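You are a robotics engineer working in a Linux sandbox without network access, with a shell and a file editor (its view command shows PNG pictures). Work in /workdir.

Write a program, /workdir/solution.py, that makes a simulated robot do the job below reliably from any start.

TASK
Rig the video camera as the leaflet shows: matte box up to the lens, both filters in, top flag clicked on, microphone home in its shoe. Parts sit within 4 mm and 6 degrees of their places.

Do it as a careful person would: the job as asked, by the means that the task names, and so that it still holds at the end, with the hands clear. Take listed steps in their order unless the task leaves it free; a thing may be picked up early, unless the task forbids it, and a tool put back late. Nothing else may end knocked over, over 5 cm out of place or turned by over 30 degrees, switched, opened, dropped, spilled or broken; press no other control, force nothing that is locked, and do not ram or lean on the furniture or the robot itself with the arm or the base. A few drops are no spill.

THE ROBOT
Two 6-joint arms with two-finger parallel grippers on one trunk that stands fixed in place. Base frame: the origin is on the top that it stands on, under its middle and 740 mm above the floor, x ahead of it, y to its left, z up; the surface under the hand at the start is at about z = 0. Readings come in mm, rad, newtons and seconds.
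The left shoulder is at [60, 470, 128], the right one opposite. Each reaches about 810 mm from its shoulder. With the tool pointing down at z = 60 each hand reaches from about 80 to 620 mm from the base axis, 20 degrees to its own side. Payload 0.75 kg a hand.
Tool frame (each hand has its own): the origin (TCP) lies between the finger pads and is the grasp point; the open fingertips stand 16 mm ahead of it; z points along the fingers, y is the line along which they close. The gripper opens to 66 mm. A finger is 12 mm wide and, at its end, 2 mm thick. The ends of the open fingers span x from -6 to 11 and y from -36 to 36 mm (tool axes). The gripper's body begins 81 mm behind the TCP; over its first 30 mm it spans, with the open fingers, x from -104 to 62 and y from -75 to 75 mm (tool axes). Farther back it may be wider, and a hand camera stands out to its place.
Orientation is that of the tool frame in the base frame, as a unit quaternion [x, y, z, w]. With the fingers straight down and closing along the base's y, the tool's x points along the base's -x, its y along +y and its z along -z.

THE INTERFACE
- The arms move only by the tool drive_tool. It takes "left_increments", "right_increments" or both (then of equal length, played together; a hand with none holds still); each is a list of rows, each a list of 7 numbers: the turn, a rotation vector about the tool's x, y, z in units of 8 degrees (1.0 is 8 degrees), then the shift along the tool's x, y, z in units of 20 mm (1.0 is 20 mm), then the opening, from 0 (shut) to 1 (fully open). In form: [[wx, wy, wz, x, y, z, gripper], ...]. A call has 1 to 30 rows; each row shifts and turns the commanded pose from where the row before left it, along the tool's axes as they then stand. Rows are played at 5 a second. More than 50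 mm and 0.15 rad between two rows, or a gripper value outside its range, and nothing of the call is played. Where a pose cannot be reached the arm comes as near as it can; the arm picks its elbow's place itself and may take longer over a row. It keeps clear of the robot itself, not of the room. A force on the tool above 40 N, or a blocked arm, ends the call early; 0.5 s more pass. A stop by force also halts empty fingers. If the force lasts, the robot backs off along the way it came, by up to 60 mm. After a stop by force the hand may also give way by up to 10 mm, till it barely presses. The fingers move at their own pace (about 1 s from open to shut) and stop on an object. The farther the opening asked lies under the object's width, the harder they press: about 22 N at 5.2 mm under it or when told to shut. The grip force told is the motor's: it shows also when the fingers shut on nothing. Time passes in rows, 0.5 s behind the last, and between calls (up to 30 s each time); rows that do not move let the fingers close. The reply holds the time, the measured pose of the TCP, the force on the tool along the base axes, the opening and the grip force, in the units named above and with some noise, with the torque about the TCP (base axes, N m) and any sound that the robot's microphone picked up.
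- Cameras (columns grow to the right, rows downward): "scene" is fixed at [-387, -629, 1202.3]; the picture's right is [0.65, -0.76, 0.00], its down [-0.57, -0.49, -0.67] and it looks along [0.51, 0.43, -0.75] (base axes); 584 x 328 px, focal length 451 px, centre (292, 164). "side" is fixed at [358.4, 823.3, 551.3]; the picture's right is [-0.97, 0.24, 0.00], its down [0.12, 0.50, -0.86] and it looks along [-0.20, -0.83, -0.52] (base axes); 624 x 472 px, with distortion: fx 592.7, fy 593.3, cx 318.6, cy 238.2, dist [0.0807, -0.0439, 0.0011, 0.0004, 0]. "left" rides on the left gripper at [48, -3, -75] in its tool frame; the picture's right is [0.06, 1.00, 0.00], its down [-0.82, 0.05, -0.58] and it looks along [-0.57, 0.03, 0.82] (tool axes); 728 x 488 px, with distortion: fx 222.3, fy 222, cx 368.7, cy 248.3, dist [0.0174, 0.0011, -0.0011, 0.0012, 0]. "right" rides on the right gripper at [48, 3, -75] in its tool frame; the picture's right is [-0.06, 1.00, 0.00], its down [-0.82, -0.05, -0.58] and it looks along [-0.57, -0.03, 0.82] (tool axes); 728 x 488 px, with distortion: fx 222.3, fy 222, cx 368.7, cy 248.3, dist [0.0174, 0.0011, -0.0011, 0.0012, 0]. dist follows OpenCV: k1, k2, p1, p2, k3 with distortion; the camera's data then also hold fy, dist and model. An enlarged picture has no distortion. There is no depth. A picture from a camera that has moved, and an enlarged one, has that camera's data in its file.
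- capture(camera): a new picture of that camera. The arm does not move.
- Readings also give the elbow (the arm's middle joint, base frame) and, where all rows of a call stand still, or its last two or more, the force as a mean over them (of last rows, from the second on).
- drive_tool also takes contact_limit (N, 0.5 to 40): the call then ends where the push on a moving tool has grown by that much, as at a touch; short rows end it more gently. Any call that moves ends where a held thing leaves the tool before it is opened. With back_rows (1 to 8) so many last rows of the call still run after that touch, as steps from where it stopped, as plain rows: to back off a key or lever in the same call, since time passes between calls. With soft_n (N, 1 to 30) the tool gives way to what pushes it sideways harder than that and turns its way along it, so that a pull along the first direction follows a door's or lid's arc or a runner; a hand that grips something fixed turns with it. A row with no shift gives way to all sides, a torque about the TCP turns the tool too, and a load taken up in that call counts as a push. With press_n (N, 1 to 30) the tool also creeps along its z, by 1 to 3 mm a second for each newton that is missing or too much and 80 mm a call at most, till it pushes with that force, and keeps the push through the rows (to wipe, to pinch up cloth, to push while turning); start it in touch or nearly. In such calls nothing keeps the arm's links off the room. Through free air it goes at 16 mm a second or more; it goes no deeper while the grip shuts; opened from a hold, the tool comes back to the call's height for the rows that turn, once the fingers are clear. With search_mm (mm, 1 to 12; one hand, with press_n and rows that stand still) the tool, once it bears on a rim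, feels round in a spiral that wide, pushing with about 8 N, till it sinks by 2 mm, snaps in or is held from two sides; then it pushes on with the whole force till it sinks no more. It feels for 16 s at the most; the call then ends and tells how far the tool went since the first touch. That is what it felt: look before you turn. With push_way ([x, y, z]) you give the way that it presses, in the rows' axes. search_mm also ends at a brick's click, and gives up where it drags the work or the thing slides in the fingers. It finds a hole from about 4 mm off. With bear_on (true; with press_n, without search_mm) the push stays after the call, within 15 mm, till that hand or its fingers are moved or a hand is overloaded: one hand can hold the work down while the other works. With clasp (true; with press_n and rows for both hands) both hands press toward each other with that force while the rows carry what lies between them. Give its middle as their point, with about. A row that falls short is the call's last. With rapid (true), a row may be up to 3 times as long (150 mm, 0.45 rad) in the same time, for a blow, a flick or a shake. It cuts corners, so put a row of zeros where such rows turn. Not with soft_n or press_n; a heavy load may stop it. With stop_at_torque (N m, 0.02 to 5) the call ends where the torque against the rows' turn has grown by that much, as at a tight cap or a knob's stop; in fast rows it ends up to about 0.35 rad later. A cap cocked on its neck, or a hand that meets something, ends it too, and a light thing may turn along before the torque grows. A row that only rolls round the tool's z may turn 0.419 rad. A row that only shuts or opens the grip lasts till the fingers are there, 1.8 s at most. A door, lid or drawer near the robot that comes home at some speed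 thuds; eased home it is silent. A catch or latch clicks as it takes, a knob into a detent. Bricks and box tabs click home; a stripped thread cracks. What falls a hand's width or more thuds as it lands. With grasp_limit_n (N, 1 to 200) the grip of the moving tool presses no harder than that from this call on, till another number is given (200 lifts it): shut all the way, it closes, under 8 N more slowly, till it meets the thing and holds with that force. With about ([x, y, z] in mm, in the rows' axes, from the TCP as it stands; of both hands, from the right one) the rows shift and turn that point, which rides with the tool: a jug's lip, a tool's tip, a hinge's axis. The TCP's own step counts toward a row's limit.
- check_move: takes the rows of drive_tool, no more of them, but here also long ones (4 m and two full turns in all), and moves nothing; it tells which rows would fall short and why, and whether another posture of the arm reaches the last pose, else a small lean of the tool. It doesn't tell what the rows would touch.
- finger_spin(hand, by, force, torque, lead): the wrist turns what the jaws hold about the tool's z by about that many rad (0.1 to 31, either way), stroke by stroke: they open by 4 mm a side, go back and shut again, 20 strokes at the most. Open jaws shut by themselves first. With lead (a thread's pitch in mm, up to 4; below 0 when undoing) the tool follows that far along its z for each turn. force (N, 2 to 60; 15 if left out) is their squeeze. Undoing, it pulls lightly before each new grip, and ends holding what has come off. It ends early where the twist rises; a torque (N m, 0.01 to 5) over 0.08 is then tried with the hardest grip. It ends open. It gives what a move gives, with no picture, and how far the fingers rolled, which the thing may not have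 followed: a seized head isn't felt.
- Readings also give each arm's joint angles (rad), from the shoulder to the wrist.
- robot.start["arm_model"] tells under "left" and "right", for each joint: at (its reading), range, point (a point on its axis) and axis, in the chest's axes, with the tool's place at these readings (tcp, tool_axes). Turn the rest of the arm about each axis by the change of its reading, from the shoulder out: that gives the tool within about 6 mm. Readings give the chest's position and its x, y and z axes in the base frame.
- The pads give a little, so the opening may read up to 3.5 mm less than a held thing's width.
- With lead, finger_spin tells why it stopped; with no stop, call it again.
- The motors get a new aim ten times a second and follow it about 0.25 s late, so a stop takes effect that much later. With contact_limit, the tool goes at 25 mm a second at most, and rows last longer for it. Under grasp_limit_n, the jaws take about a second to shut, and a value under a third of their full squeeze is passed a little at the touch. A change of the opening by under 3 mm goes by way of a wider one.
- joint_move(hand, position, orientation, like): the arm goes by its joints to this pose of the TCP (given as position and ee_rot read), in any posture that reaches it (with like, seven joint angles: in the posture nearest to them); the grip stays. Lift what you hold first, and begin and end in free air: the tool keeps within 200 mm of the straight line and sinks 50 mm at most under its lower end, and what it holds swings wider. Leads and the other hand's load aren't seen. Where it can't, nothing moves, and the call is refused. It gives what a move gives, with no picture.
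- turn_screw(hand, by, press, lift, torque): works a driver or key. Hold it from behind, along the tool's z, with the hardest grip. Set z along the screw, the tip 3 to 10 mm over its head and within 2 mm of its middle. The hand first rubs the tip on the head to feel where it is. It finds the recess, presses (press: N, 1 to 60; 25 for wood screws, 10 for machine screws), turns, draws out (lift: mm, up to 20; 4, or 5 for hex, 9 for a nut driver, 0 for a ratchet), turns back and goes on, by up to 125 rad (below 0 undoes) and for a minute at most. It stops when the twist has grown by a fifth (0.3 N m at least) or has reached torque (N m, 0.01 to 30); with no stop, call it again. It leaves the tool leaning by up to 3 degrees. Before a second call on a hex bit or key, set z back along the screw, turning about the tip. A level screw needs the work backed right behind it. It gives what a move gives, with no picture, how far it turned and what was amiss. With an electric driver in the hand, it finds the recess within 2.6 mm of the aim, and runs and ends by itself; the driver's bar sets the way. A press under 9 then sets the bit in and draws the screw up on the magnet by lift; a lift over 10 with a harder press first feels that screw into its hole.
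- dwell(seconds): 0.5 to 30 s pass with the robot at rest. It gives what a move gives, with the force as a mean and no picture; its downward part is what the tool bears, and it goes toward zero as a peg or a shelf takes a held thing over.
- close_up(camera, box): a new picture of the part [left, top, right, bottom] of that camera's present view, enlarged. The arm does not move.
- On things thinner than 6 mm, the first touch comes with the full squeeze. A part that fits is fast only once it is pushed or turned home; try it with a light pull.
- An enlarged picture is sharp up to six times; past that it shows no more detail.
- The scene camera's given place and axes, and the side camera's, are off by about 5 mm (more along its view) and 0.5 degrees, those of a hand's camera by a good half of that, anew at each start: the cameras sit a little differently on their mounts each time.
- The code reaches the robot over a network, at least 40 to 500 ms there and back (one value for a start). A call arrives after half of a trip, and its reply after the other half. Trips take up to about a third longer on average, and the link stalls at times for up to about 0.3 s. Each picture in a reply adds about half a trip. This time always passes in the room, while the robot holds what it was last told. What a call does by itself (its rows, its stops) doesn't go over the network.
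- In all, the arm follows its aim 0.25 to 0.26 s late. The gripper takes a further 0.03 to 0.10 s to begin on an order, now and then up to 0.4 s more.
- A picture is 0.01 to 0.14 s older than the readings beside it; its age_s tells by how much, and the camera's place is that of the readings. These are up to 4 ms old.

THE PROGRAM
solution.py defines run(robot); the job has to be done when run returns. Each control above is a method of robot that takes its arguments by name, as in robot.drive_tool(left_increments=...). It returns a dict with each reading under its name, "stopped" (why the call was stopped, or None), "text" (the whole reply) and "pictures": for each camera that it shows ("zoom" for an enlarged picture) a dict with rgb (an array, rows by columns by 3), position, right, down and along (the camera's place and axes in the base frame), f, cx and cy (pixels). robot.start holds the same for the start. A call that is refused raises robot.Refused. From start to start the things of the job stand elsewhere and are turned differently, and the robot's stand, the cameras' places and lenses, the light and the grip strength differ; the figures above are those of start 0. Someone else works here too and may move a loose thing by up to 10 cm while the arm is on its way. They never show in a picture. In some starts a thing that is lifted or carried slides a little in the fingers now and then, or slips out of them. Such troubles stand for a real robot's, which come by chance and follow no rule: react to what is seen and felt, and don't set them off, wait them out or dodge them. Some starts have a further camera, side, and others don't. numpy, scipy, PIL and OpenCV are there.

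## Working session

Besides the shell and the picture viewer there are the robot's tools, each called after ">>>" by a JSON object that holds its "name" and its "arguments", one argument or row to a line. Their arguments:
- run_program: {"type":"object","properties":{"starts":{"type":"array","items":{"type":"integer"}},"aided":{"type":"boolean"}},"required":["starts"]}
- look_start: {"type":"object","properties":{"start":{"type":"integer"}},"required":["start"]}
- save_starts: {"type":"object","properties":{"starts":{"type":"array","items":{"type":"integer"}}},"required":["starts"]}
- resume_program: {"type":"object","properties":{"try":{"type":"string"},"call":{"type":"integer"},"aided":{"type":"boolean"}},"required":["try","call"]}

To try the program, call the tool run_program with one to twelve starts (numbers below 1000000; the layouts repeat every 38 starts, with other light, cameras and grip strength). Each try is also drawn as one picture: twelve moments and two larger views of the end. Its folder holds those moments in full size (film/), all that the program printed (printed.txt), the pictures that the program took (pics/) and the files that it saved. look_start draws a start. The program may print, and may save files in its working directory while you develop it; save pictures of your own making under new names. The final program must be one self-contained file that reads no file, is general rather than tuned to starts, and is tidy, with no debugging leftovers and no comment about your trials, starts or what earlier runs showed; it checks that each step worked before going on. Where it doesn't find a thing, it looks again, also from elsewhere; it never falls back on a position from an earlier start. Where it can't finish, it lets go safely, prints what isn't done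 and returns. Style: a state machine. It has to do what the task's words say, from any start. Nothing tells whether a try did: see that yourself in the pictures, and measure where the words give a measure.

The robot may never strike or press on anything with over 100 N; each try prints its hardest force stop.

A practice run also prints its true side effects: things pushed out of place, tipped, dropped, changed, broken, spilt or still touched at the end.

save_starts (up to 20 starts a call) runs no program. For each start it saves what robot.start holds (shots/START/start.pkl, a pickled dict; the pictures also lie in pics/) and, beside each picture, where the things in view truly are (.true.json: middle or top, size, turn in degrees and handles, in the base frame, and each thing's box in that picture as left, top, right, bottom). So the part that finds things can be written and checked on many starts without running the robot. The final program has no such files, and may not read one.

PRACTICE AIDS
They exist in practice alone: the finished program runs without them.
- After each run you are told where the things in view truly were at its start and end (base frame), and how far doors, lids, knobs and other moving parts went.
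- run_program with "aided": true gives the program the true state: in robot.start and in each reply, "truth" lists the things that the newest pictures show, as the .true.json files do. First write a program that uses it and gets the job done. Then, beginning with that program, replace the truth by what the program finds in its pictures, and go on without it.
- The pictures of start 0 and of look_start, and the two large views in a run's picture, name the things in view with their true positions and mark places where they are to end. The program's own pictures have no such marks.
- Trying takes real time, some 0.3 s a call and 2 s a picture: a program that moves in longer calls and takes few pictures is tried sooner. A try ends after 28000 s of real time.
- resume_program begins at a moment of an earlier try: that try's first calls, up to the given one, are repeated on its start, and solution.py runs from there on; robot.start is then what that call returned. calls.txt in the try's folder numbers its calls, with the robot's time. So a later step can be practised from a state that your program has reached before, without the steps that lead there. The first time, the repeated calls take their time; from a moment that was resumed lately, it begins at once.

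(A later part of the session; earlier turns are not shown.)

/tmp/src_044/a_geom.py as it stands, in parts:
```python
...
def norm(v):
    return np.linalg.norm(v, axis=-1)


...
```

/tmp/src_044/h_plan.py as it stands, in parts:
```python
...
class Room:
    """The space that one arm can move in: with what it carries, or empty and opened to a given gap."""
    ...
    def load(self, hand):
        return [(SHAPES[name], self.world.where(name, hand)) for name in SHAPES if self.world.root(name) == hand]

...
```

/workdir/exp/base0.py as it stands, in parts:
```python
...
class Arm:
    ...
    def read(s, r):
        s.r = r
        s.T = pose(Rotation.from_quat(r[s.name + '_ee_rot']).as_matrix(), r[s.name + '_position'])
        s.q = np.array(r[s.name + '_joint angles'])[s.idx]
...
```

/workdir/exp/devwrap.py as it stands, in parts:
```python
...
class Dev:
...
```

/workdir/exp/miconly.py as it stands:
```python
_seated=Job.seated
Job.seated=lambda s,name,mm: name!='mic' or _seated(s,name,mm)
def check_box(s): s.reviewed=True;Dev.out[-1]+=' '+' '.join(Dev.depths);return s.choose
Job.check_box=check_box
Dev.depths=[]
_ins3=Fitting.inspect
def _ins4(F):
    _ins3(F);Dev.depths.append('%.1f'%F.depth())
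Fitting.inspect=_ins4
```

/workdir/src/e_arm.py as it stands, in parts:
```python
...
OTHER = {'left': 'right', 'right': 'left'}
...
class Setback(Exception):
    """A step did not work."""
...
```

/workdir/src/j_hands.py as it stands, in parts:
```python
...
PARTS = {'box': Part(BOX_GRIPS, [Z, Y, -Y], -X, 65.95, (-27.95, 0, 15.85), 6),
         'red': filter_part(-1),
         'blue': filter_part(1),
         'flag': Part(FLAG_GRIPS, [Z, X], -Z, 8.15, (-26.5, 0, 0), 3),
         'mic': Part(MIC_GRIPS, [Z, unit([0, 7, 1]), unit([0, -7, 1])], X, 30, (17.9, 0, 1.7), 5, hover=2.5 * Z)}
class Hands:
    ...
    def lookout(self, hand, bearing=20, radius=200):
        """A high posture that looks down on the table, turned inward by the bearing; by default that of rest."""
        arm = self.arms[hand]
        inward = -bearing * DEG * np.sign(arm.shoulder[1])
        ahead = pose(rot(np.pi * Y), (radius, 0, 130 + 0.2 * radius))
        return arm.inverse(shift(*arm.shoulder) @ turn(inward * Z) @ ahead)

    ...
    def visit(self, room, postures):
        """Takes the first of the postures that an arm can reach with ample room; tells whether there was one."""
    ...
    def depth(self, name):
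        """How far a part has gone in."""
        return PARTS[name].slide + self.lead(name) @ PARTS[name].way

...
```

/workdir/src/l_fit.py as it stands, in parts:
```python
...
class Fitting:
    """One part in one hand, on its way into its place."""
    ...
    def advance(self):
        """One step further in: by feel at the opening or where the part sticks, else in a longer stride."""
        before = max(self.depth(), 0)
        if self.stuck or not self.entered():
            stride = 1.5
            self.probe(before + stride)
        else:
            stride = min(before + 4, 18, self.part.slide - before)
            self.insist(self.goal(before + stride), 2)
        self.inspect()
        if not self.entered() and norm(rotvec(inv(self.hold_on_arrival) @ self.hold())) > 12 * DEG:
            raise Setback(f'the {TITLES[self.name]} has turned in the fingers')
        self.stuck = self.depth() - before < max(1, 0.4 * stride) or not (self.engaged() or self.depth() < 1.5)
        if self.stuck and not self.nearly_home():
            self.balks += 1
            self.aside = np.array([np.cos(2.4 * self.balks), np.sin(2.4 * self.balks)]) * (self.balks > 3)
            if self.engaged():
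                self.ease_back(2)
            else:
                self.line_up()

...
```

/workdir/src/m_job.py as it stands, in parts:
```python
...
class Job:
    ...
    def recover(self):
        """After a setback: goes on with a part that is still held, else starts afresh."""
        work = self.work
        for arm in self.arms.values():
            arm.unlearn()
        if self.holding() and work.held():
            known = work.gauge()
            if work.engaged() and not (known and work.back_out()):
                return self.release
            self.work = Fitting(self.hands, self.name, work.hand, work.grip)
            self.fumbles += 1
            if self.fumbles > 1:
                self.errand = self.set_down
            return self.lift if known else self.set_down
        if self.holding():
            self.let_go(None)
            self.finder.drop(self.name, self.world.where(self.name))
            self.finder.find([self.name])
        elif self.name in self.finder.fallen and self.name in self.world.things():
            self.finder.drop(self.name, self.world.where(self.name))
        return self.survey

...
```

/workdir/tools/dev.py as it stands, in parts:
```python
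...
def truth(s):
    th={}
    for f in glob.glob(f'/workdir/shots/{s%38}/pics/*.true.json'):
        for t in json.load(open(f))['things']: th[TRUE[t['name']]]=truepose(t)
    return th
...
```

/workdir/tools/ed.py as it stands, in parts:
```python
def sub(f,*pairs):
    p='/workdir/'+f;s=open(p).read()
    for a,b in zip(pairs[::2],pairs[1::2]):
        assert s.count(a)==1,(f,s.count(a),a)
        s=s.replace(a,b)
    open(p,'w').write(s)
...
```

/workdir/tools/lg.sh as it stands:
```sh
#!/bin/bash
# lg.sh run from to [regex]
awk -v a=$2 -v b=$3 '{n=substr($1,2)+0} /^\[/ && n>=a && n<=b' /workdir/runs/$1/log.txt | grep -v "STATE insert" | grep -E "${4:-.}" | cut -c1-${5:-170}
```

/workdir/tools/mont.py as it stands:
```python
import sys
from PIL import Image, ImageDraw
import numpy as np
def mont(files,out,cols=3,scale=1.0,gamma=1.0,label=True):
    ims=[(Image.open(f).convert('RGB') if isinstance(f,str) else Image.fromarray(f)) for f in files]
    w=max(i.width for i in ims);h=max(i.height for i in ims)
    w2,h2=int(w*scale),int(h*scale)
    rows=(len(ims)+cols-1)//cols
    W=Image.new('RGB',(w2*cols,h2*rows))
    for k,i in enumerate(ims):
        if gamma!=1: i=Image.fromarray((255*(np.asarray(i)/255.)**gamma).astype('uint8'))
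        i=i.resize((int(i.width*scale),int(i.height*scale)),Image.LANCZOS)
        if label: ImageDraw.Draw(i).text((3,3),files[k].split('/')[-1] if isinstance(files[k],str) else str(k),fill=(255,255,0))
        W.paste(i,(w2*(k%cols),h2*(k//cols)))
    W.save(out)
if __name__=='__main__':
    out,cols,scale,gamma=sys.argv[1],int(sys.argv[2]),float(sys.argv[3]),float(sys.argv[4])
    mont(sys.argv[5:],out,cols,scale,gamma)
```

>>> {"name": "run_program", "arguments": {
  "starts": [209,168,169,175,176,165,171,154,192,193,195,206]
}}

```text
start 209: the program ran to its end; ended at 326 s after 189 calls; force stops 0; side effects: none; picture: runs/045_start209/film.png
truly, at the start (base frame, mm): matte box middle [368.0, -227.0, 75.0], turned -23.0 degrees; red filter middle [499.0, 191.0, 61.0], turned -105.0 degrees; blue filter middle [511.0, 238.0, 61.0], turned -105.0 degrees; orange microphone middle [105.0, 313.0, 22.0], turned -135.0 degrees; top flag middle [335.0, -458.0, 8.0], turned 92.0 degrees; video camera middle [318.0, -30.0, 88.0], turned -90.0 degrees; leaflet middle [564.0, -239.0, 133.0], turned -100.0 degrees; filter stand middle [505.0, 214.0, 15.0], turned -105.0 degrees
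truly, at the end (base frame, mm): matte box middle [368.0, -227.0, 75.0], turned -23.0 degrees; red filter middle [499.0, 191.0, 61.0], turned -105.0 degrees; blue filter middle [511.0, 238.0, 61.0], turned -105.0 degrees; orange microphone middle [318.0, 34.0, 190.0], turned -90.0 degrees; top flag middle [335.0, -458.0, 8.0], turned 92.0 degrees; video camera middle [318.0, -30.0, 88.0], turned -90.0 degrees; filter stand middle [505.0, 214.0, 15.0], turned -105.0 degrees; leaflet middle [564.0, -239.0, 133.0], turned -100.0 degrees
The video camera is rigged.
mic b3 110.9 -17.1 -4.8 1.6 3.0 4.2 2.5 -2.7 1.3 1.5 -2.1 0.7 -5.6 1.2 2.9 4.7 6.6 15.6 29.7 28.4 28.0 28.6 27.7 26.2 28.7 29.2

start 168: the program ran to its end; ended at 164 s after 90 calls; force stops 0; side effects: none; picture: runs/045_start168/film.png
truly, at the start (base frame, mm): matte box middle [64.0, -135.0, 75.0], turned 157.0 degrees; red filter middle [268.0, 301.0, 61.0], turned -67.0 degrees; blue filter middle [249.0, 346.0, 61.0], turned -67.0 degrees; orange microphone middle [133.0, 335.0, 22.0], turned -80.0 degrees; top flag middle [164.0, -140.0, 8.0], turned -1.0 degrees; filter stand middle [258.0, 324.0, 15.0], turned -67.0 degrees; video camera middle [118.0, 70.0, 88.0], turned -90.0 degrees
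truly, at the end (base frame, mm): matte box middle [64.0, -135.0, 75.0], turned 157.0 degrees; red filter middle [268.0, 301.0, 61.0], turned -67.0 degrees; blue filter middle [249.0, 346.0, 61.0], turned -67.0 degrees; orange microphone middle [118.0, 133.0, 190.0], turned -90.0 degrees; top flag middle [164.0, -140.0, 8.0], turned -1.0 degrees; video camera middle [118.0, 70.0, 88.0], turned -90.0 degrees; leaflet middle [371.0, -9.0, 133.0], turned -90.0 degrees; filter stand middle [258.0, 324.0, 15.0], turned -67.0 degrees
The video camera is rigged.
mic b0 118.6 -18.3 -5.9 2.1 4.1 5.9 14.6 27.7 30.0 29.9

start 169: the program ran to its end; ended at 166 s after 104 calls; force stops 0; side effects: none; picture: runs/045_start169/film.png
truly, at the start (base frame, mm): matte box middle [185.0, -275.0, 75.0], turned 82.0 degrees; red filter middle [393.0, 103.0, 61.0], turned -101.0 degrees; blue filter middle [402.0, 150.0, 61.0], turned -101.0 degrees; orange microphone middle [270.0, 210.0, 22.0], turned 123.0 degrees; top flag middle [37.0, -152.0, 8.0], turned -162.0 degrees; video camera middle [218.0, -30.0, 88.0], turned -90.0 degrees; leaflet middle [424.0, -270.0, 133.0], turned -80.0 degrees; filter stand middle [398.0, 127.0, 15.0], turned -101.0 degrees
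truly, at the end (base frame, mm): matte box middle [185.0, -275.0, 75.0], turned 82.0 degrees; red filter middle [393.0, 103.0, 61.0], turned -101.0 degrees; blue filter middle [402.0, 150.0, 61.0], turned -101.0 degrees; orange microphone middle [218.0, 33.0, 190.0], turned -90.0 degrees; top flag middle [37.0, -152.0, 8.0], turned -162.0 degrees; video camera middle [218.0, -30.0, 88.0], turned -90.0 degrees; filter stand middle [398.0, 127.0, 15.0], turned -101.0 degrees; leaflet middle [424.0, -270.0, 133.0], turned -80.0 degrees
The video camera is rigged.
mic b0 158.9 -16.5 -5.6 2.2 5.0 6.8 17.4 27.8 30.4 30.1

start 175: the program ran to its end; ended at 156 s after 84 calls; force stops 0; side effects: none; picture: runs/045_start175/film.png
truly, at the start (base frame, mm): matte box middle [209.0, -60.0, 75.0], turned 5.0 degrees; red filter middle [411.0, 331.0, 61.0], turned -86.0 degrees; blue filter middle [407.0, 379.0, 61.0], turned -86.0 degrees; orange microphone middle [207.0, 235.0, 22.0], turned -105.0 degrees; top flag middle [209.0, -329.0, 8.0], turned 87.0 degrees; filter stand middle [409.0, 355.0, 15.0], turned -86.0 degrees; video camera middle [318.0, 70.0, 88.0], turned -90.0 degrees
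truly, at the end (base frame, mm): matte box middle [209.0, -60.0, 75.0], turned 5.0 degrees; red filter middle [411.0, 331.0, 61.0], turned -86.0 degrees; blue filter middle [407.0, 379.0, 61.0], turned -86.0 degrees; orange microphone middle [318.0, 133.0, 190.0], turned -90.0 degrees; top flag middle [209.0, -329.0, 8.0], turned 87.0 degrees; video camera middle [318.0, 70.0, 88.0], turned -90.0 degrees; leaflet middle [495.0, -94.0, 133.0], turned -89.0 degrees; filter stand middle [409.0, 355.0, 15.0], turned -86.0 degrees
The video camera is rigged.
mic b0 43.4 -16.7 -3.6 2.7 6.0 15.7 29.3 30.4 30.4

start 176: the program ran to its end; ended at 141 s after 82 calls; force stops 0; side effects: none; picture: runs/045_start176/film.png
truly, at the start (base frame, mm): matte box middle [371.0, -160.0, 75.0], turned 62.0 degrees; red filter middle [515.0, 289.0, 61.0], turned -105.0 degrees; blue filter middle [527.0, 336.0, 61.0], turned -105.0 degrees; orange microphone middle [473.0, 166.0, 22.0], turned 35.0 degrees; top flag middle [135.0, -320.0, 8.0], turned -179.0 degrees; video camera middle [318.0, 70.0, 88.0], turned -90.0 degrees; filter stand middle [521.0, 312.0, 15.0], turned -105.0 degrees
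truly, at the end (base frame, mm): matte box middle [371.0, -160.0, 75.0], turned 62.0 degrees; red filter middle [515.0, 289.0, 61.0], turned -105.0 degrees; blue filter middle [527.0, 336.0, 61.0], turned -105.0 degrees; orange microphone middle [318.0, 133.0, 190.0], turned -90.0 degrees; top flag middle [135.0, -320.0, 8.0], turned -179.0 degrees; video camera middle [318.0, 70.0, 88.0], turned -90.0 degrees; leaflet middle [587.0, -121.0, 133.0], turned -94.0 degrees; filter stand middle [521.0, 312.0, 15.0], turned -105.0 degrees
The video camera is rigged.
mic b0 144.7 -15.6 -2.7 3.4 8.9 22.8 30.2 30.7 30.5

start 165: the program ran to its end; ended at 160 s after 102 calls; force stops 0; side effects: none; picture: runs/045_start165/film.png
truly, at the start (base frame, mm): matte box middle [309.0, -237.0, 75.0], turned 134.0 degrees; red filter middle [475.0, 317.0, 61.0], turned -57.0 degrees; blue filter middle [449.0, 357.0, 61.0], turned -57.0 degrees; orange microphone middle [192.0, 148.0, 22.0], turned -135.0 degrees; top flag middle [420.0, -386.0, 8.0], turned -91.0 degrees; video camera middle [318.0, 70.0, 88.0], turned -90.0 degrees; filter stand middle [462.0, 337.0, 15.0], turned -57.0 degrees; leaflet middle [561.0, 22.0, 133.0], turned -96.0 degrees
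truly, at the end (base frame, mm): matte box middle [309.0, -237.0, 75.0], turned 134.0 degrees; red filter middle [475.0, 317.0, 61.0], turned -57.0 degrees; blue filter middle [449.0, 357.0, 61.0], turned -57.0 degrees; orange microphone middle [318.0, 133.0, 190.0], turned -90.0 degrees; top flag middle [420.0, -386.0, 8.0], turned -91.0 degrees; video camera middle [318.0, 70.0, 88.0], turned -90.0 degrees; leaflet middle [561.0, 22.0, 133.0], turned -96.0 degrees; filter stand middle [462.0, 337.0, 15.0], turned -57.0 degrees
The video camera is rigged.
mic b0 221.0 -13.0 -3.2 4.2 8.5 22.4 30.3 30.3 30.1

start 171: the program ran to its end; ended at 197 s after 135 calls; force stops 0; side effects: none; picture: runs/045_start171/film.png
truly, at the start (base frame, mm): matte box middle [368.0, -227.0, 75.0], turned -23.0 degrees; red filter middle [499.0, 191.0, 61.0], turned -105.0 degrees; blue filter middle [511.0, 237.0, 61.0], turned -105.0 degrees; orange microphone middle [105.0, 313.0, 22.0], turned -135.0 degrees; top flag middle [335.0, -458.0, 8.0], turned 92.0 degrees; video camera middle [318.0, -30.0, 88.0], turned -90.0 degrees; leaflet middle [564.0, -240.0, 133.0], turned -100.0 degrees; filter stand middle [505.0, 214.0, 15.0], turned -105.0 degrees
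truly, at the end (base frame, mm): matte box middle [368.0, -227.0, 75.0], turned -23.0 degrees; red filter middle [499.0, 191.0, 61.0], turned -105.0 degrees; blue filter middle [511.0, 237.0, 61.0], turned -105.0 degrees; orange microphone middle [319.0, 33.0, 190.0], turned -90.0 degrees; top flag middle [335.0, -458.0, 8.0], turned 92.0 degrees; video camera middle [318.0, -30.0, 88.0], turned -90.0 degrees; filter stand middle [505.0, 214.0, 15.0], turned -105.0 degrees; leaflet middle [564.0, -240.0, 133.0], turned -100.0 degrees
The video camera is rigged.
mic b3 109.8 -16.5 -4.8 -0.0 -3.4 -0.1 -1.8 -0.0 -2.3 2.6 5.7 14.4 29.8 29.8 30.0

start 154: the program ran to its end; ended at 164 s after 85 calls; force stops 0; side effects: none; picture: runs/045_start154/film.png
truly, at the start (base frame, mm): matte box middle [232.0, -311.0, 75.0], turned 30.0 degrees; red filter middle [272.0, 165.0, 61.0], turned -92.0 degrees; blue filter middle [274.0, 213.0, 61.0], turned -92.0 degrees; orange microphone middle [49.0, 246.0, 22.0], turned 4.0 degrees; top flag middle [286.0, -511.0, 8.0], turned 142.0 degrees; video camera middle [218.0, -80.0, 88.0], turned -90.0 degrees; leaflet middle [481.0, -229.0, 133.0], turned -89.0 degrees; filter stand middle [273.0, 189.0, 15.0], turned -92.0 degrees
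truly, at the end (base frame, mm): matte box middle [232.0, -311.0, 75.0], turned 30.0 degrees; red filter middle [272.0, 165.0, 61.0], turned -92.0 degrees; blue filter middle [274.0, 213.0, 61.0], turned -92.0 degrees; orange microphone middle [218.0, -16.0, 190.0], turned -90.0 degrees; top flag middle [286.0, -511.0, 8.0], turned 142.0 degrees; video camera middle [218.0, -80.0, 88.0], turned -90.0 degrees; filter stand middle [273.0, 189.0, 15.0], turned -92.0 degrees; leaflet middle [481.0, -229.0, 133.0], turned -89.0 degrees
The video camera is rigged.
mic b0 144.9 -14.1 -1.0 2.1 4.1 6.8 17.7 30.4 29.9 30.1

start 192: the program ran to its end; ended at 137 s after 91 calls; force stops 0; side effects: none; picture: runs/045_start192/film.png
truly, at the start (base frame, mm): matte box middle [232.0, -311.0, 75.0], turned 30.0 degrees; red filter middle [272.0, 165.0, 61.0], turned -92.0 degrees; blue filter middle [274.0, 212.0, 61.0], turned -92.0 degrees; orange microphone middle [50.0, 246.0, 22.0], turned 4.0 degrees; top flag middle [286.0, -511.0, 8.0], turned 142.0 degrees; video camera middle [218.0, -80.0, 88.0], turned -90.0 degrees; leaflet middle [481.0, -229.0, 133.0], turned -89.0 degrees; filter stand middle [273.0, 189.0, 15.0], turned -92.0 degrees
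truly, at the end (base frame, mm): matte box middle [232.0, -311.0, 75.0], turned 30.0 degrees; red filter middle [272.0, 165.0, 61.0], turned -92.0 degrees; blue filter middle [274.0, 212.0, 61.0], turned -92.0 degrees; orange microphone middle [218.0, -16.0, 190.0], turned -90.0 degrees; top flag middle [286.0, -511.0, 8.0], turned 142.0 degrees; video camera middle [218.0, -80.0, 88.0], turned -90.0 degrees; filter stand middle [273.0, 189.0, 15.0], turned -92.0 degrees; leaflet middle [481.0, -229.0, 133.0], turned -89.0 degrees
The video camera is rigged.
mic b0 145.6 -16.3 -4.6 1.8 4.0 6.7 16.1 30.2 29.2 28.9 29.7 29.4

start 193: the program ran to its end; ended at 153 s after 89 calls; force stops 0; side effects: none; picture: runs/045_start193/film.png
truly, at the start (base frame, mm): matte box middle [43.0, -241.0, 75.0], turned 163.0 degrees; red filter middle [343.0, 112.0, 61.0], turned -110.0 degrees; blue filter middle [359.0, 157.0, 61.0], turned -110.0 degrees; orange microphone middle [226.0, 289.0, 22.0], turned -54.0 degrees; top flag middle [161.0, -286.0, 8.0], turned 8.0 degrees; video camera middle [268.0, -80.0, 88.0], turned -90.0 degrees; filter stand middle [351.0, 134.0, 15.0], turned -110.0 degrees; leaflet middle [492.0, -269.0, 133.0], turned -80.0 degrees
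truly, at the end (base frame, mm): matte box middle [43.0, -241.0, 75.0], turned 163.0 degrees; red filter middle [343.0, 112.0, 61.0], turned -110.0 degrees; blue filter middle [359.0, 157.0, 61.0], turned -110.0 degrees; orange microphone middle [268.0, -17.0, 190.0], turned -90.0 degrees; top flag middle [161.0, -286.0, 8.0], turned 8.0 degrees; video camera middle [268.0, -80.0, 88.0], turned -90.0 degrees; filter stand middle [351.0, 134.0, 15.0], turned -110.0 degrees; leaflet middle [492.0, -269.0, 133.0], turned -80.0 degrees
The video camera is rigged.
mic b0 74.4 -16.8 -4.2 2.6 7.0 19.6 30.2 30.0 30.0

start 195: the program ran to its end; ended at 162 s after 78 calls; force stops 0; side effects: none; picture: runs/045_start195/film.png
truly, at the start (base frame, mm): matte box middle [179.0, -85.0, 75.0], turned -160.0 degrees; red filter middle [431.0, 345.0, 61.0], turned -63.0 degrees; blue filter middle [410.0, 388.0, 61.0], turned -63.0 degrees; orange microphone middle [137.0, 178.0, 22.0], turned 105.0 degrees; top flag middle [239.0, -266.0, 8.0], turned -174.0 degrees; filter stand middle [421.0, 367.0, 15.0], turned -63.0 degrees; video camera middle [318.0, 70.0, 88.0], turned -90.0 degrees
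truly, at the end (base frame, mm): matte box middle [179.0, -85.0, 75.0], turned -160.0 degrees; red filter middle [431.0, 345.0, 61.0], turned -63.0 degrees; blue filter middle [410.0, 388.0, 61.0], turned -63.0 degrees; orange microphone middle [318.0, 133.0, 190.0], turned -90.0 degrees; top flag middle [239.0, -266.0, 8.0], turned -174.0 degrees; video camera middle [318.0, 70.0, 88.0], turned -90.0 degrees; filter stand middle [421.0, 367.0, 15.0], turned -63.0 degrees; leaflet middle [596.0, -93.0, 133.0], turned -95.0 degrees
The video camera is rigged.
mic b0 68.2 -16.1 -3.2 3.0 6.6 16.8 30.0 30.1 29.8

start 206: the program ran to its end; ended at 134 s after 90 calls; force stops 0; side effects: none; picture: runs/045_start206/film.png
truly, at the start (base frame, mm): matte box middle [64.0, -135.0, 75.0], turned 157.0 degrees; red filter middle [268.0, 301.0, 61.0], turned -67.0 degrees; blue filter middle [249.0, 346.0, 61.0], turned -67.0 degrees; orange microphone middle [133.0, 335.0, 22.0], turned -80.0 degrees; top flag middle [164.0, -140.0, 8.0], turned -1.0 degrees; filter stand middle [258.0, 324.0, 15.0], turned -67.0 degrees; video camera middle [118.0, 70.0, 88.0], turned -90.0 degrees
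truly, at the end (base frame, mm): matte box middle [64.0, -135.0, 75.0], turned 157.0 degrees; red filter middle [268.0, 301.0, 61.0], turned -67.0 degrees; blue filter middle [249.0, 346.0, 61.0], turned -67.0 degrees; orange microphone middle [118.0, 133.0, 190.0], turned -90.0 degrees; top flag middle [164.0, -140.0, 8.0], turned -1.0 degrees; video camera middle [118.0, 70.0, 88.0], turned -90.0 degrees; leaflet middle [371.0, -9.0, 133.0], turned -90.0 degrees; filter stand middle [258.0, 324.0, 15.0], turned -67.0 degrees
The video camera is rigged.
mic b0 119.1 -13.6 -1.9 3.1 7.4 19.1 29.7 30.2 30.1
```

```bash
cd /workdir && tools/lg.sh 045_start209 0 400 "err|trim|REPLY|SETBACK|STATE (obs|seat|carry|rel)|PLAN" 130 | tail -42; tools/lg.sh 045_start171 0 400 "err|trim|REPLY|SETBACK|STATE (obs|seat|carry)|PLAN" 130 | tail -24; python3 - <<'EOF'
exec(open('tools/dev.py').read())
for r in ('045_start209','045_start171','045_start176'):
    S=pickle.load(open(f'runs/{r}/snaps.pkl','rb'))
    k=sorted(S)[-3];a=pickle.loads(S[k])[1]['left'];print(r,k,a['q'],(a['learnt']*1e3).T.round(1).tolist(),a['reading'][:3,2],a['crook'])
EOF
```

```text
[62 78s] PLAN [62] +Z0(106,317,22) ? l23 lean19 >fit
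[69 96s]  trim (0.3 -1.4 -1.2 | 0.0 0.3 0.2) 1 (-0.7 0.6 -1.1 | -0.1 0.3 0.2)
[73 104s] STATE carry mic left gap 21.70 (1.5 0.1 -1.3 | 1.1 0.3 0.8)
[80 113s] STATE observe mic left gap 21.70 (1.3 -0.1 -1.2 | 0.6 0.2 0.8)
[83 121s]  err d-17.1 (-47.1 0.2 17.3 | -0.2 -0.2 0.1) grip (1.3 -0.1 -1.3 | 0.3 0.4 0.8) b0 lag0.0
[86 126s]  err d-4.8 (-34.8 0.5 4.4 | 0.3 -0.0 0.1) grip (1.3 -0.1 -1.4 | 0.5 0.4 0.8) b0 lag0.0
[88 131s]  trim (-1.3 0.5 1.9 | 0.3 -0.0 0.1) 2 (-0.4 -0.0 -0.3 | -0.1 0.2 0.0)
[92 140s]  err d1.6 (-28.4 -0.2 1.1 | 0.1 -0.3 0.1) grip (1.3 -0.1 -1.4 | 0.5 0.4 0.7) b0 lag2.4
[96 149s]  err d3.0 (-27.0 -0.6 0.5 | -0.3 -0.2 -0.2) grip (1.4 -0.2 -1.5 | 0.4 0.4 0.4) b0 lag2.0
[100 158s]  err d4.2 (-25.8 0.4 0.0 | -0.1 -0.1 0.1) grip (1.5 -0.2 -1.5 | 0.4 0.3 0.4) b0 lag3.0
[104 167s]  err d2.5 (-27.5 0.4 1.0 | 0.2 0.7 0.1) grip (1.5 -0.1 -1.6 | 0.4 0.2 0.4) b0 lag2.4
[107 171s]  err d-2.7 (-32.7 -1.5 0.3 | 0.2 0.7 -0.1) grip (1.4 -0.0 -1.4 | 0.3 -0.1 0.5) b1 lag2.4
[112 182s]  err d1.3 (-28.7 -0.6 1.9 | -0.2 -0.1 -0.2) grip (1.4 -0.1 -1.3 | -0.0 -0.1 0.5) b1 lag1.8
[117 193s]  err d1.5 (-28.5 -1.4 1.0 | -0.1 0.0 -0.1) grip (1.4 -0.1 -1.4 | -0.0 -0.1 0.4) b1 lag3.0
[120 197s]  err d-2.1 (-32.1 1.4 0.7 | 0.0 -0.1 0.3) grip (1.4 -0.1 -1.4 | 0.2 -0.1 0.5) b2 lag0.0
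[122 201s]  trim (1.4 1.4 -1.8 | 0.0 -0.1 0.3) 2 (-1.0 0.1 0.1 | -0.2 0.5 0.2)
[127 212s]  err d0.7 (-29.3 -1.7 2.1 | -0.2 -0.3 -0.5) grip (1.4 -0.2 -1.5 | 0.0 0.0 0.3) b2 lag1.8
[130 216s]  err d-5.6 (-35.6 -1.0 3.2 | -0.0 0.5 -0.1) grip (1.4 -0.1 -1.4 | -0.2 -0.2 0.4) b3 lag0.0
[135 226s]  trim (-2.1 -1.0 0.7 | -0.0 0.5 -0.1) 5 (1.2 1.4 1.2 | 0.2 0.3 -0.1)
[140 237s]  err d1.2 (-28.8 -0.7 2.6 | 0.1 -0.1 -0.3) grip (1.4 -0.1 -1.3 | -0.4 -0.3 0.4) b3 lag0.5
[145 250s]  err d2.9 (-27.1 -0.3 0.9 | 0.1 -0.2 -0.0) grip (1.4 -0.2 -1.4 | -0.5 -0.2 0.4) b3 lag1.4
[150 263s]  err d4.7 (-25.3 -0.8 0.9 | -0.1 -0.3 -0.3) grip (1.4 -0.2 -1.3 | -0.3 -0.4 0.2) b3 lag1.9
[155 275s]  err d6.6 (-23.4 -0.6 0.8 | -0.0 -0.1 -0.1) grip (1.5 -0.2 -1.4 | -0.3 -0.5 0.3) b3 lag2.2
[158 279s]  err d15.6 (-14.4 0.3 0.4 | 0.1 0.1 0.1) grip (1.5 -0.2 -1.3 | -0.2 -0.5 0.2) b3 lag2.1
[161 284s]  err d29.7 (-0.3 -0.0 0.4 | -0.2 -0.0 0.2) grip (1.4 -0.2 -1.4 | -0.5 -0.5 0.3) b3 lag3.1
[161 284s] STATE seat mic left gap 21.50 (1.4 -0.2 -1.4 | -0.5 -0.5 0.3)
[165 289s]  err d28.4 (-1.6 -0.5 0.3 | 0.3 0.0 -0.1) grip (1.5 -0.2 -1.5 | -0.3 -0.5 0.2) b3 lag2.4
[169 295s]  err d28.0 (-2.0 -0.7 0.2 | -0.1 0.2 -0.2) grip (1.5 -0.3 -1.5 | -0.4 -0.5 0.3) b3 lag2.5
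[173 301s]  err d28.6 (-1.4 -0.5 0.5 | -0.1 0.2 0.2) grip (1.5 -0.3 -1.4 | -0.5 -0.6 0.3) b3 lag2.8
[177 306s]  err d27.7 (-2.3 -0.4 0.3 | 0.4 0.2 0.1) grip (1.5 -0.2 -1.5 | -0.3 -0.6 0.2) b3 lag2.0
[181 312s]  err d26.2 (-3.8 -0.7 0.6 | -0.6 0.5 -0.3) grip (1.5 -0.2 -1.4 | -0.5 -0.6 0.3) b3 lag2.2
[185 318s]  err d28.7 (-1.3 -0.6 0.4 | 0.1 0.2 -0.2) grip (1.4 -0.2 -1.3 | -0.4 -0.6 0.3) b3 lag3.3
[185 318s] STATE release mic left gap 21.50 (1.4 -0.2 -1.3 | -0.4 -0.6 0.3)
[189 325s]  err d29.2 (-0.8 -0.4 -0.0 | 0.0 -0.1 -0.2) grip  b3 lag3.3
[50 49s] PLAN [50] +Z0(104,317,22) ? l23 lean38 >fit
[56 62s]  trim (-1.0 -0.5 -0.4 | 0.1 0.0 -0.2) 0 (-1.0 -0.5 -0.4 | 0.1 0.0 -0.2)
[60 69s] STATE carry mic left gap 21.50 (-1.2 0.1 -0.1 | 0.2 0.3 -0.4)
[67 76s] STATE observe mic left gap 21.50 (-1.2 0.1 0.1 | 0.2 0.4 -0.4)
[70 84s]  err d-16.5 (-46.5 1.2 18.6 | 0.2 -0.4 -0.2) grip (-1.3 0.1 0.2 | 0.2 0.5 -0.5) b0 lag0.0
[73 89s]  err d-4.8 (-34.8 3.1 3.4 | -0.4 -0.1 0.3) grip (-1.3 -0.0 0.2 | 0.7 0.5 -0.1) b0 lag0.0
[78 98s]  trim (-1.3 3.1 0.9 | -0.4 -0.1 0.3) 5 (-1.3 -0.7 0.9 | -0.2 0.2 -0.2)
[82 107s]  err d-0.0 (-30.0 3.3 -0.1 | -0.0 -0.2 0.2) grip (-1.3 0.2 0.0 | 0.9 0.5 -0.3) b0 lag1.7
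[85 110s]  err d-3.4 (-33.4 0.9 2.2 | -0.1 0.2 0.0) grip (-1.4 0.2 0.3 | 0.7 0.4 -0.1) b1 lag0.0
[86 113s]  trim (0.1 0.9 -0.3 | -0.1 0.2 0.0) 1 (0.5 -0.0 -0.2 | 0.1 0.2 0.1)
[91 123s]  err d-0.1 (-30.1 2.8 2.1 | -0.1 -0.2 0.1) grip (-1.4 0.2 0.3 | 0.7 0.6 -0.2) b1 lag1.5
[94 126s]  err d-1.8 (-31.8 2.6 0.2 | 0.1 0.0 0.1) grip (-1.3 0.1 0.1 | 0.8 0.8 -0.2) b2 lag0.0
[99 135s]  trim (1.7 2.6 -2.3 | 0.1 0.0 0.1) 5 (0.2 0.4 -0.6 | 0.4 0.1 0.1)
[104 145s]  err d-0.0 (-30.0 2.3 0.6 | -0.5 -0.1 0.1) grip (-1.3 0.2 0.0 | 0.9 0.9 -0.2) b2 lag1.3
[107 148s]  err d-2.3 (-32.3 1.2 0.7 | -0.1 -0.1 0.1) grip (-1.4 0.1 0.3 | 0.7 0.8 -0.0) b3 lag0.0
[111 155s]  trim (1.2 1.2 -1.8 | -0.1 -0.1 0.1) 4 (0.7 0.0 -0.1 | 0.1 -0.3 -0.1)
[116 167s]  err d2.6 (-27.4 -0.2 1.0 | -0.2 -0.3 -0.2) grip (-1.4 0.1 0.2 | 0.6 0.9 -0.1) b3 lag1.3
[121 178s]  err d5.7 (-24.3 0.7 0.6 | 0.4 -0.5 0.0) grip (-1.3 0.0 0.2 | 0.2 0.7 -0.1) b3 lag1.9
[124 182s]  err d14.4 (-15.6 0.3 0.4 | 0.1 0.2 0.0) grip (-1.3 -0.0 0.1 | 0.1 0.8 -0.1) b3 lag3.8
[127 186s]  err d29.8 (-0.2 0.8 0.3 | 0.1 -0.1 -0.1) grip (-1.3 -0.1 0.2 | -0.3 0.8 -0.3) b3 lag2.2
[127 186s] STATE seat mic left gap 21.50 (-1.3 -0.1 0.2 | -0.3 0.8 -0.3)
[131 190s]  err d29.8 (-0.2 1.1 0.2 | 0.2 -0.2 0.2) grip (-1.4 -0.1 0.2 | -0.7 0.9 -0.4) b3 lag4.3
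[135 196s]  err d30.0 (-0.0 0.6 -0.1 | 0.3 -0.1 -0.4) grip  b3 lag4.3
045_start209 161 [-0.89  0.48  0.99 -0.32  1.66  0.66] [[2.7, 0.5, 2.9, -1.6, -4.0, 2.6], [-0.9, 0.8, 0.9, -0.3, 2.3, 0.9]] [-0.24 -0.2  -0.95] 0.1959244252464012
045_start171 127 [-0.76  0.45  1.16 -0.66  1.58 -2.4 ] [[0.5, 0.9, 1.9, -3.0, 0.2, 0.7], [-0.1, 1.2, 2.5, 2.1, 4.0, 0.2]] [-0.45 -0.42 -0.79] 0.19573345581227908
045_start176 74 [-0.9   0.22  1.36  0.    1.58  0.68] [[-1.3, 0.8, 1.9, -0.0, -0.9, 0.0], [0.0, 1.4, 0.6, 1.6, 2.0, 0.0]] [-0.01  0.02 -1.  ] 0.19561250578935518
```

```bash
cd /workdir && cat > /tmp/e2.py <<'EOF'
from ed import *
sub('src/l_fit.py','''            stride = 1.5
''','''            stride = 3 if 0 <= self.part.bite - before < 2 else 1.5
''')
EOF
PYTHONPATH=tools python3 /tmp/e2.py; tools/build.sh exp/devwrap.py exp/job.py exp/miconly.py; python3 - <<'EOF'
exec(open('tools/dev.py').read())
print([(s,*truth(s)['rig'][:2,3].round().astype(int).tolist()) for s in range(38) if norm(truth(s)['rig'][:2,3]+[0,63]-[60,470])>480])
EOF
```

```text
2518 solution.py
[(2, 218, -80), (3, 268, -80), (10, 268, -80), (12, 268, -80), (19, 318, -30), (20, 268, -80), (27, 318, -30), (28, 318, -30), (32, 268, -30)]
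```

>>> {"name": "run_program", "arguments": {
  "starts": [209,171,133,95,57,179,180,141,142,162,164,172]
}}

```text
start 209: the program ran to its end; ended at 175 s after 112 calls; force stops 0; side effects: none; picture: runs/046_start209/film.png
truly, at the start (base frame, mm): matte box middle [368.0, -227.0, 75.0], turned -23.0 degrees; red filter middle [499.0, 191.0, 61.0], turned -105.0 degrees; blue filter middle [511.0, 238.0, 61.0], turned -105.0 degrees; orange microphone middle [105.0, 313.0, 22.0], turned -135.0 degrees; top flag middle [335.0, -458.0, 8.0], turned 92.0 degrees; video camera middle [318.0, -30.0, 88.0], turned -90.0 degrees; leaflet middle [564.0, -239.0, 133.0], turned -100.0 degrees; filter stand middle [505.0, 214.0, 15.0], turned -105.0 degrees
truly, at the end (base frame, mm): matte box middle [368.0, -227.0, 75.0], turned -23.0 degrees; red filter middle [499.0, 191.0, 61.0], turned -105.0 degrees; blue filter middle [511.0, 238.0, 61.0], turned -105.0 degrees; orange microphone middle [318.0, 33.0, 190.0], turned -90.0 degrees; top flag middle [335.0, -458.0, 8.0], turned 92.0 degrees; video camera middle [318.0, -30.0, 88.0], turned -90.0 degrees; leaflet middle [564.0, -239.0, 133.0], turned -100.0 degrees; filter stand middle [505.0, 214.0, 15.0], turned -105.0 degrees
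The video camera is rigged.
mic b0 110.7 -17.6 -7.4 1.9 3.5 6.2 14.1 29.0 28.2 26.1 29.8 29.9

start 171: the program ran to its end; ended at 145 s after 98 calls; force stops 0; side effects: none; picture: runs/046_start171/film.png
truly, at the start (base frame, mm): matte box middle [368.0, -227.0, 75.0], turned -23.0 degrees; red filter middle [499.0, 191.0, 61.0], turned -105.0 degrees; blue filter middle [511.0, 237.0, 61.0], turned -105.0 degrees; orange microphone middle [105.0, 313.0, 22.0], turned -135.0 degrees; top flag middle [335.0, -458.0, 8.0], turned 92.0 degrees; video camera middle [318.0, -30.0, 88.0], turned -90.0 degrees; leaflet middle [564.0, -240.0, 133.0], turned -100.0 degrees; filter stand middle [505.0, 214.0, 15.0], turned -105.0 degrees
truly, at the end (base frame, mm): matte box middle [368.0, -227.0, 75.0], turned -23.0 degrees; red filter middle [499.0, 191.0, 61.0], turned -105.0 degrees; blue filter middle [511.0, 237.0, 61.0], turned -105.0 degrees; orange microphone middle [318.0, 33.0, 190.0], turned -90.0 degrees; top flag middle [335.0, -458.0, 8.0], turned 92.0 degrees; video camera middle [318.0, -30.0, 88.0], turned -90.0 degrees; leaflet middle [564.0, -240.0, 133.0], turned -100.0 degrees; filter stand middle [505.0, 214.0, 15.0], turned -105.0 degrees
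The video camera is rigged.
mic b0 110.3 -16.0 -4.8 1.8 3.6 6.7 16.9 29.6 30.2 30.4

start 133: the program ran to its end; ended at 135 s after 103 calls; force stops 0; side effects: none; picture: runs/046_start133/film.png
truly, at the start (base frame, mm): matte box middle [368.0, -227.0, 75.0], turned -23.0 degrees; red filter middle [499.0, 191.0, 61.0], turned -105.0 degrees; blue filter middle [511.0, 238.0, 61.0], turned -105.0 degrees; orange microphone middle [105.0, 313.0, 22.0], turned -135.0 degrees; top flag middle [335.0, -458.0, 8.0], turned 92.0 degrees; video camera middle [318.0, -30.0, 88.0], turned -90.0 degrees; leaflet middle [564.0, -239.0, 133.0], turned -100.0 degrees
truly, at the end (base frame, mm): matte box middle [368.0, -227.0, 75.0], turned -23.0 degrees; red filter middle [499.0, 191.0, 61.0], turned -105.0 degrees; blue filter middle [511.0, 238.0, 61.0], turned -105.0 degrees; orange microphone middle [318.0, 33.0, 190.0], turned -90.0 degrees; top flag middle [335.0, -458.0, 8.0], turned 92.0 degrees; video camera middle [318.0, -30.0, 88.0], turned -90.0 degrees; leaflet middle [564.0, -239.0, 133.0], turned -100.0 degrees; filter stand middle [505.0, 214.0, 15.0], turned -105.0 degrees
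The video camera is rigged.
mic b0 110.0 -16.5 -4.6 2.4 5.9 14.1 30.1 30.2 30.3

start 95: the program ran to its end; ended at 144 s after 93 calls; force stops 0; side effects: none; picture: runs/046_start95/film.png
truly, at the start (base frame, mm): matte box middle [368.0, -227.0, 75.0], turned -23.0 degrees; red filter middle [499.0, 191.0, 61.0], turned -105.0 degrees; blue filter middle [511.0, 237.0, 61.0], turned -105.0 degrees; orange microphone middle [105.0, 313.0, 22.0], turned -135.0 degrees; top flag middle [335.0, -458.0, 8.0], turned 92.0 degrees; video camera middle [318.0, -30.0, 88.0], turned -90.0 degrees; leaflet middle [564.0, -240.0, 133.0], turned -100.0 degrees; filter stand middle [505.0, 214.0, 15.0], turned -105.0 degrees
truly, at the end (base frame, mm): matte box middle [368.0, -227.0, 75.0], turned -23.0 degrees; red filter middle [499.0, 191.0, 61.0], turned -105.0 degrees; blue filter middle [511.0, 237.0, 61.0], turned -105.0 degrees; orange microphone middle [318.0, 33.0, 190.0], turned -90.0 degrees; top flag middle [335.0, -458.0, 8.0], turned 92.0 degrees; video camera middle [318.0, -30.0, 88.0], turned -90.0 degrees; leaflet middle [564.0, -240.0, 133.0], turned -100.0 degrees; filter stand middle [505.0, 214.0, 15.0], turned -105.0 degrees
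The video camera is rigged.
mic b0 111.4 -10.3 -0.5 6.6 19.8 30.6 30.7 30.5

start 57: the program ran to its end; ended at 127 s after 98 calls; force stops 0; side effects: none; picture: runs/046_start57/film.png
truly, at the start (base frame, mm): matte box middle [368.0, -227.0, 75.0], turned -23.0 degrees; red filter middle [499.0, 191.0, 61.0], turned -105.0 degrees; blue filter middle [511.0, 238.0, 61.0], turned -105.0 degrees; orange microphone middle [105.0, 313.0, 22.0], turned -135.0 degrees; top flag middle [335.0, -458.0, 8.0], turned 92.0 degrees; video camera middle [318.0, -30.0, 88.0], turned -90.0 degrees; leaflet middle [564.0, -239.0, 133.0], turned -100.0 degrees; filter stand middle [505.0, 214.0, 15.0], turned -105.0 degrees
truly, at the end (base frame, mm): matte box middle [368.0, -227.0, 75.0], turned -23.0 degrees; red filter middle [499.0, 191.0, 61.0], turned -105.0 degrees; blue filter middle [511.0, 238.0, 61.0], turned -105.0 degrees; orange microphone middle [318.0, 34.0, 190.0], turned -90.0 degrees; top flag middle [335.0, -458.0, 8.0], turned 92.0 degrees; video camera middle [318.0, -30.0, 88.0], turned -90.0 degrees; leaflet middle [564.0, -239.0, 133.0], turned -100.0 degrees; filter stand middle [505.0, 214.0, 15.0], turned -105.0 degrees
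The video camera is rigged.
mic b0 110.4 -16.4 -4.0 3.1 7.9 17.9 30.3 29.9 29.5

start 179: the program ran to its end; ended at 194 s after 124 calls; force stops 0; side effects: none; picture: runs/046_start179/film.png
truly, at the start (base frame, mm): matte box middle [306.0, -266.0, 75.0], turned -72.0 degrees; red filter middle [343.0, 164.0, 61.0], turned -68.0 degrees; blue filter middle [325.0, 208.0, 61.0], turned -68.0 degrees; orange microphone middle [464.0, 103.0, 22.0], turned -149.0 degrees; top flag middle [74.0, -255.0, 8.0], turned 177.0 degrees; video camera middle [318.0, -30.0, 88.0], turned -90.0 degrees; filter stand middle [334.0, 186.0, 15.0], turned -68.0 degrees; leaflet middle [600.0, -169.0, 133.0], turned -90.0 degrees
truly, at the end (base frame, mm): matte box middle [306.0, -266.0, 75.0], turned -72.0 degrees; red filter middle [343.0, 164.0, 61.0], turned -68.0 degrees; blue filter middle [325.0, 208.0, 61.0], turned -68.0 degrees; orange microphone middle [318.0, 34.0, 190.0], turned -90.0 degrees; top flag middle [74.0, -255.0, 8.0], turned 177.0 degrees; video camera middle [318.0, -30.0, 88.0], turned -90.0 degrees; filter stand middle [334.0, 186.0, 15.0], turned -68.0 degrees; leaflet middle [600.0, -169.0, 133.0], turned -90.0 degrees
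The video camera is rigged.
mic b2 149.0 -17.8 -5.7 0.5 -3.4 2.4 3.4 -2.4 2.3 3.8 6.0 11.8 25.1 29.7 29.1

start 180: the program ran to its end; ended at 132 s after 80 calls; force stops 0; side effects: none; picture: runs/046_start180/film.png
truly, at the start (base frame, mm): matte box middle [269.0, -227.0, 75.0], turned 172.0 degrees; red filter middle [365.0, 165.0, 61.0], turned -108.0 degrees; blue filter middle [380.0, 211.0, 61.0], turned -108.0 degrees; orange microphone middle [229.0, 371.0, 22.0], turned 147.0 degrees; top flag middle [218.0, -433.0, 8.0], turned -151.0 degrees; video camera middle [318.0, -30.0, 88.0], turned -90.0 degrees; filter stand middle [373.0, 188.0, 15.0], turned -108.0 degrees; leaflet middle [511.0, -189.0, 133.0], turned -93.0 degrees
truly, at the end (base frame, mm): matte box middle [269.0, -227.0, 75.0], turned 172.0 degrees; red filter middle [365.0, 165.0, 61.0], turned -108.0 degrees; blue filter middle [380.0, 211.0, 61.0], turned -108.0 degrees; orange microphone middle [318.0, 33.0, 190.0], turned -90.0 degrees; top flag middle [218.0, -433.0, 8.0], turned -151.0 degrees; video camera middle [318.0, -30.0, 88.0], turned -90.0 degrees; filter stand middle [373.0, 188.0, 15.0], turned -108.0 degrees; leaflet middle [511.0, -189.0, 133.0], turned -93.0 degrees
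The video camera is rigged.
mic b0 108.5 -16.5 -3.2 3.7 10.1 24.1 30.4 30.6 30.1

start 141: the program ran to its end; ended at 127 s after 90 calls; force stops 0; side effects: none; picture: runs/046_start141/film.png
truly, at the start (base frame, mm): matte box middle [306.0, -266.0, 75.0], turned -72.0 degrees; red filter middle [343.0, 164.0, 61.0], turned -68.0 degrees; blue filter middle [325.0, 208.0, 61.0], turned -68.0 degrees; orange microphone middle [464.0, 103.0, 22.0], turned -149.0 degrees; top flag middle [75.0, -255.0, 8.0], turned 177.0 degrees; video camera middle [318.0, -30.0, 88.0], turned -90.0 degrees; filter stand middle [334.0, 186.0, 15.0], turned -68.0 degrees; leaflet middle [600.0, -168.0, 133.0], turned -90.0 degrees
truly, at the end (base frame, mm): matte box middle [306.0, -266.0, 75.0], turned -72.0 degrees; red filter middle [343.0, 164.0, 61.0], turned -68.0 degrees; blue filter middle [325.0, 208.0, 61.0], turned -68.0 degrees; orange microphone middle [318.0, 33.0, 190.0], turned -90.0 degrees; top flag middle [75.0, -255.0, 8.0], turned 177.0 degrees; video camera middle [318.0, -30.0, 88.0], turned -90.0 degrees; filter stand middle [334.0, 186.0, 15.0], turned -68.0 degrees; leaflet middle [600.0, -168.0, 133.0], turned -90.0 degrees
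The video camera is rigged.
mic b0 148.9 -14.2 -1.9 5.5 15.4 30.1 30.5 30.3

start 142: the program ran to its end; ended at 175 s after 93 calls; force stops 0; side effects: none; picture: runs/046_start142/film.png
truly, at the start (base frame, mm): matte box middle [269.0, -227.0, 75.0], turned 172.0 degrees; red filter middle [365.0, 165.0, 61.0], turned -108.0 degrees; blue filter middle [380.0, 211.0, 61.0], turned -108.0 degrees; orange microphone middle [229.0, 371.0, 22.0], turned 147.0 degrees; top flag middle [218.0, -433.0, 8.0], turned -151.0 degrees; video camera middle [318.0, -30.0, 88.0], turned -90.0 degrees; filter stand middle [373.0, 188.0, 15.0], turned -108.0 degrees; leaflet middle [511.0, -189.0, 133.0], turned -93.0 degrees
truly, at the end (base frame, mm): matte box middle [269.0, -227.0, 75.0], turned 172.0 degrees; red filter middle [365.0, 165.0, 61.0], turned -108.0 degrees; blue filter middle [380.0, 211.0, 61.0], turned -108.0 degrees; orange microphone middle [318.0, 33.0, 190.0], turned -90.0 degrees; top flag middle [218.0, -433.0, 8.0], turned -151.0 degrees; video camera middle [318.0, -30.0, 88.0], turned -90.0 degrees; filter stand middle [373.0, 188.0, 15.0], turned -108.0 degrees; leaflet middle [511.0, -189.0, 133.0], turned -93.0 degrees
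The video camera is rigged.
mic b0 109.5 -16.0 -6.1 1.1 2.8 6.1 14.3 27.5 30.2 30.3

start 162: the program ran to its end; ended at 234 s after 120 calls; force stops 0; side effects: none; picture: runs/046_start162/film.png
truly, at the start (base frame, mm): matte box middle [227.0, -352.0, 75.0], turned 13.0 degrees; red filter middle [397.0, 148.0, 61.0], turned -54.0 degrees; blue filter middle [369.0, 187.0, 61.0], turned -54.0 degrees; orange microphone middle [270.0, 287.0, 22.0], turned -177.0 degrees; top flag middle [19.0, -290.0, 8.0], turned -147.0 degrees; video camera middle [268.0, -80.0, 88.0], turned -90.0 degrees; filter stand middle [383.0, 167.0, 15.0], turned -54.0 degrees; leaflet middle [530.0, -322.0, 133.0], turned -87.0 degrees
truly, at the end (base frame, mm): matte box middle [227.0, -352.0, 75.0], turned 13.0 degrees; red filter middle [397.0, 148.0, 61.0], turned -54.0 degrees; blue filter middle [369.0, 187.0, 61.0], turned -54.0 degrees; orange microphone middle [268.0, -17.0, 190.0], turned -90.0 degrees; top flag middle [19.0, -290.0, 8.0], turned -147.0 degrees; video camera middle [268.0, -80.0, 88.0], turned -90.0 degrees; filter stand middle [383.0, 167.0, 15.0], turned -54.0 degrees; leaflet middle [530.0, -322.0, 133.0], turned -87.0 degrees
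The video camera is rigged.
RELOC; mic b1 184.7 -18.0 -6.4 2.0 2.9 1.9 4.4 8.4 20.7 29.5 30.1 30.1

start 164: the program ran to its end; ended at 142 s after 88 calls; force stops 0; side effects: none; picture: runs/046_start164/film.png
truly, at the start (base frame, mm): matte box middle [66.0, -213.0, 75.0], turned 151.0 degrees; red filter middle [280.0, 183.0, 61.0], turned -75.0 degrees; blue filter middle [267.0, 229.0, 61.0], turned -75.0 degrees; orange microphone middle [123.0, 119.0, 22.0], turned 128.0 degrees; top flag middle [237.0, -319.0, 8.0], turned 100.0 degrees; video camera middle [268.0, -80.0, 88.0], turned -90.0 degrees; filter stand middle [274.0, 206.0, 15.0], turned -75.0 degrees; leaflet middle [536.0, -272.0, 133.0], turned -91.0 degrees
truly, at the end (base frame, mm): matte box middle [66.0, -213.0, 75.0], turned 151.0 degrees; red filter middle [280.0, 183.0, 61.0], turned -75.0 degrees; blue filter middle [267.0, 229.0, 61.0], turned -75.0 degrees; orange microphone middle [268.0, -17.0, 190.0], turned -90.0 degrees; top flag middle [237.0, -319.0, 8.0], turned 100.0 degrees; video camera middle [268.0, -80.0, 88.0], turned -90.0 degrees; filter stand middle [274.0, 206.0, 15.0], turned -75.0 degrees; leaflet middle [536.0, -272.0, 133.0], turned -91.0 degrees
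The video camera is rigged.
mic b0 44.7 -13.2 -2.6 3.5 9.8 25.0 30.1 30.2 30.2

start 172: the program ran to its end; ended at 119 s after 80 calls; force stops 0; side effects: none; picture: runs/046_start172/film.png
truly, at the start (base frame, mm): matte box middle [246.0, -329.0, 75.0], turned 95.0 degrees; red filter middle [306.0, 177.0, 61.0], turned -112.0 degrees; blue filter middle [324.0, 221.0, 61.0], turned -112.0 degrees; orange microphone middle [446.0, -6.0, 22.0], turned -69.0 degrees; top flag middle [312.0, -517.0, 8.0], turned 64.0 degrees; video camera middle [268.0, -80.0, 88.0], turned -90.0 degrees; leaflet middle [504.0, -341.0, 133.0], turned -86.0 degrees; filter stand middle [315.0, 199.0, 15.0], turned -112.0 degrees
truly, at the end (base frame, mm): matte box middle [246.0, -329.0, 75.0], turned 95.0 degrees; red filter middle [306.0, 177.0, 61.0], turned -112.0 degrees; blue filter middle [324.0, 221.0, 61.0], turned -112.0 degrees; orange microphone middle [268.0, -17.0, 190.0], turned -90.0 degrees; top flag middle [312.0, -517.0, 8.0], turned 64.0 degrees; video camera middle [268.0, -80.0, 88.0], turned -90.0 degrees; filter stand middle [315.0, 199.0, 15.0], turned -112.0 degrees; leaflet middle [504.0, -341.0, 133.0], turned -86.0 degrees
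The video camera is rigged.
mic b0 162.2 -13.7 0.2 3.3 8.7 21.8 30.3 30.2 30.1
```

```bash
cd /workdir && cat > /tmp/e3.py <<'EOF'
from ed import *
sub('src/m_job.py','''            self.work = Fitting(self.hands, self.name, work.hand, work.grip)
            self.fumbles += 1
''','''            self.hands.visit(Room(self.world, OTHER[work.hand]), [self.hands.lookout(OTHER[work.hand])])
            self.work = Fitting(self.hands, self.name, work.hand, work.grip)
            self.fumbles += 1
''')
EOF
PYTHONPATH=tools python3 /tmp/e3.py; cat > exp/balk.py <<'EOF'
_adv=Fitting.advance
Dev.inj=collections.Counter()
def _adv2(F):
    _adv(F)
    if not hasattr(Dev,'twice'): Dev.twice=list(PARTS)[len(Dev.calls)%5];print('twice',Dev.twice)
    if Dev.inj[F.name]<1+(F.name==Dev.twice):
        Dev.inj[F.name]+=1;raise Setback('%s d%.1f'%(F.name,F.depth()))
Fitting.advance=_adv2
EOF
tools/build.sh exp/devwrap.py exp/job.py exp/balk.py
```

```text
2518 solution.py
```

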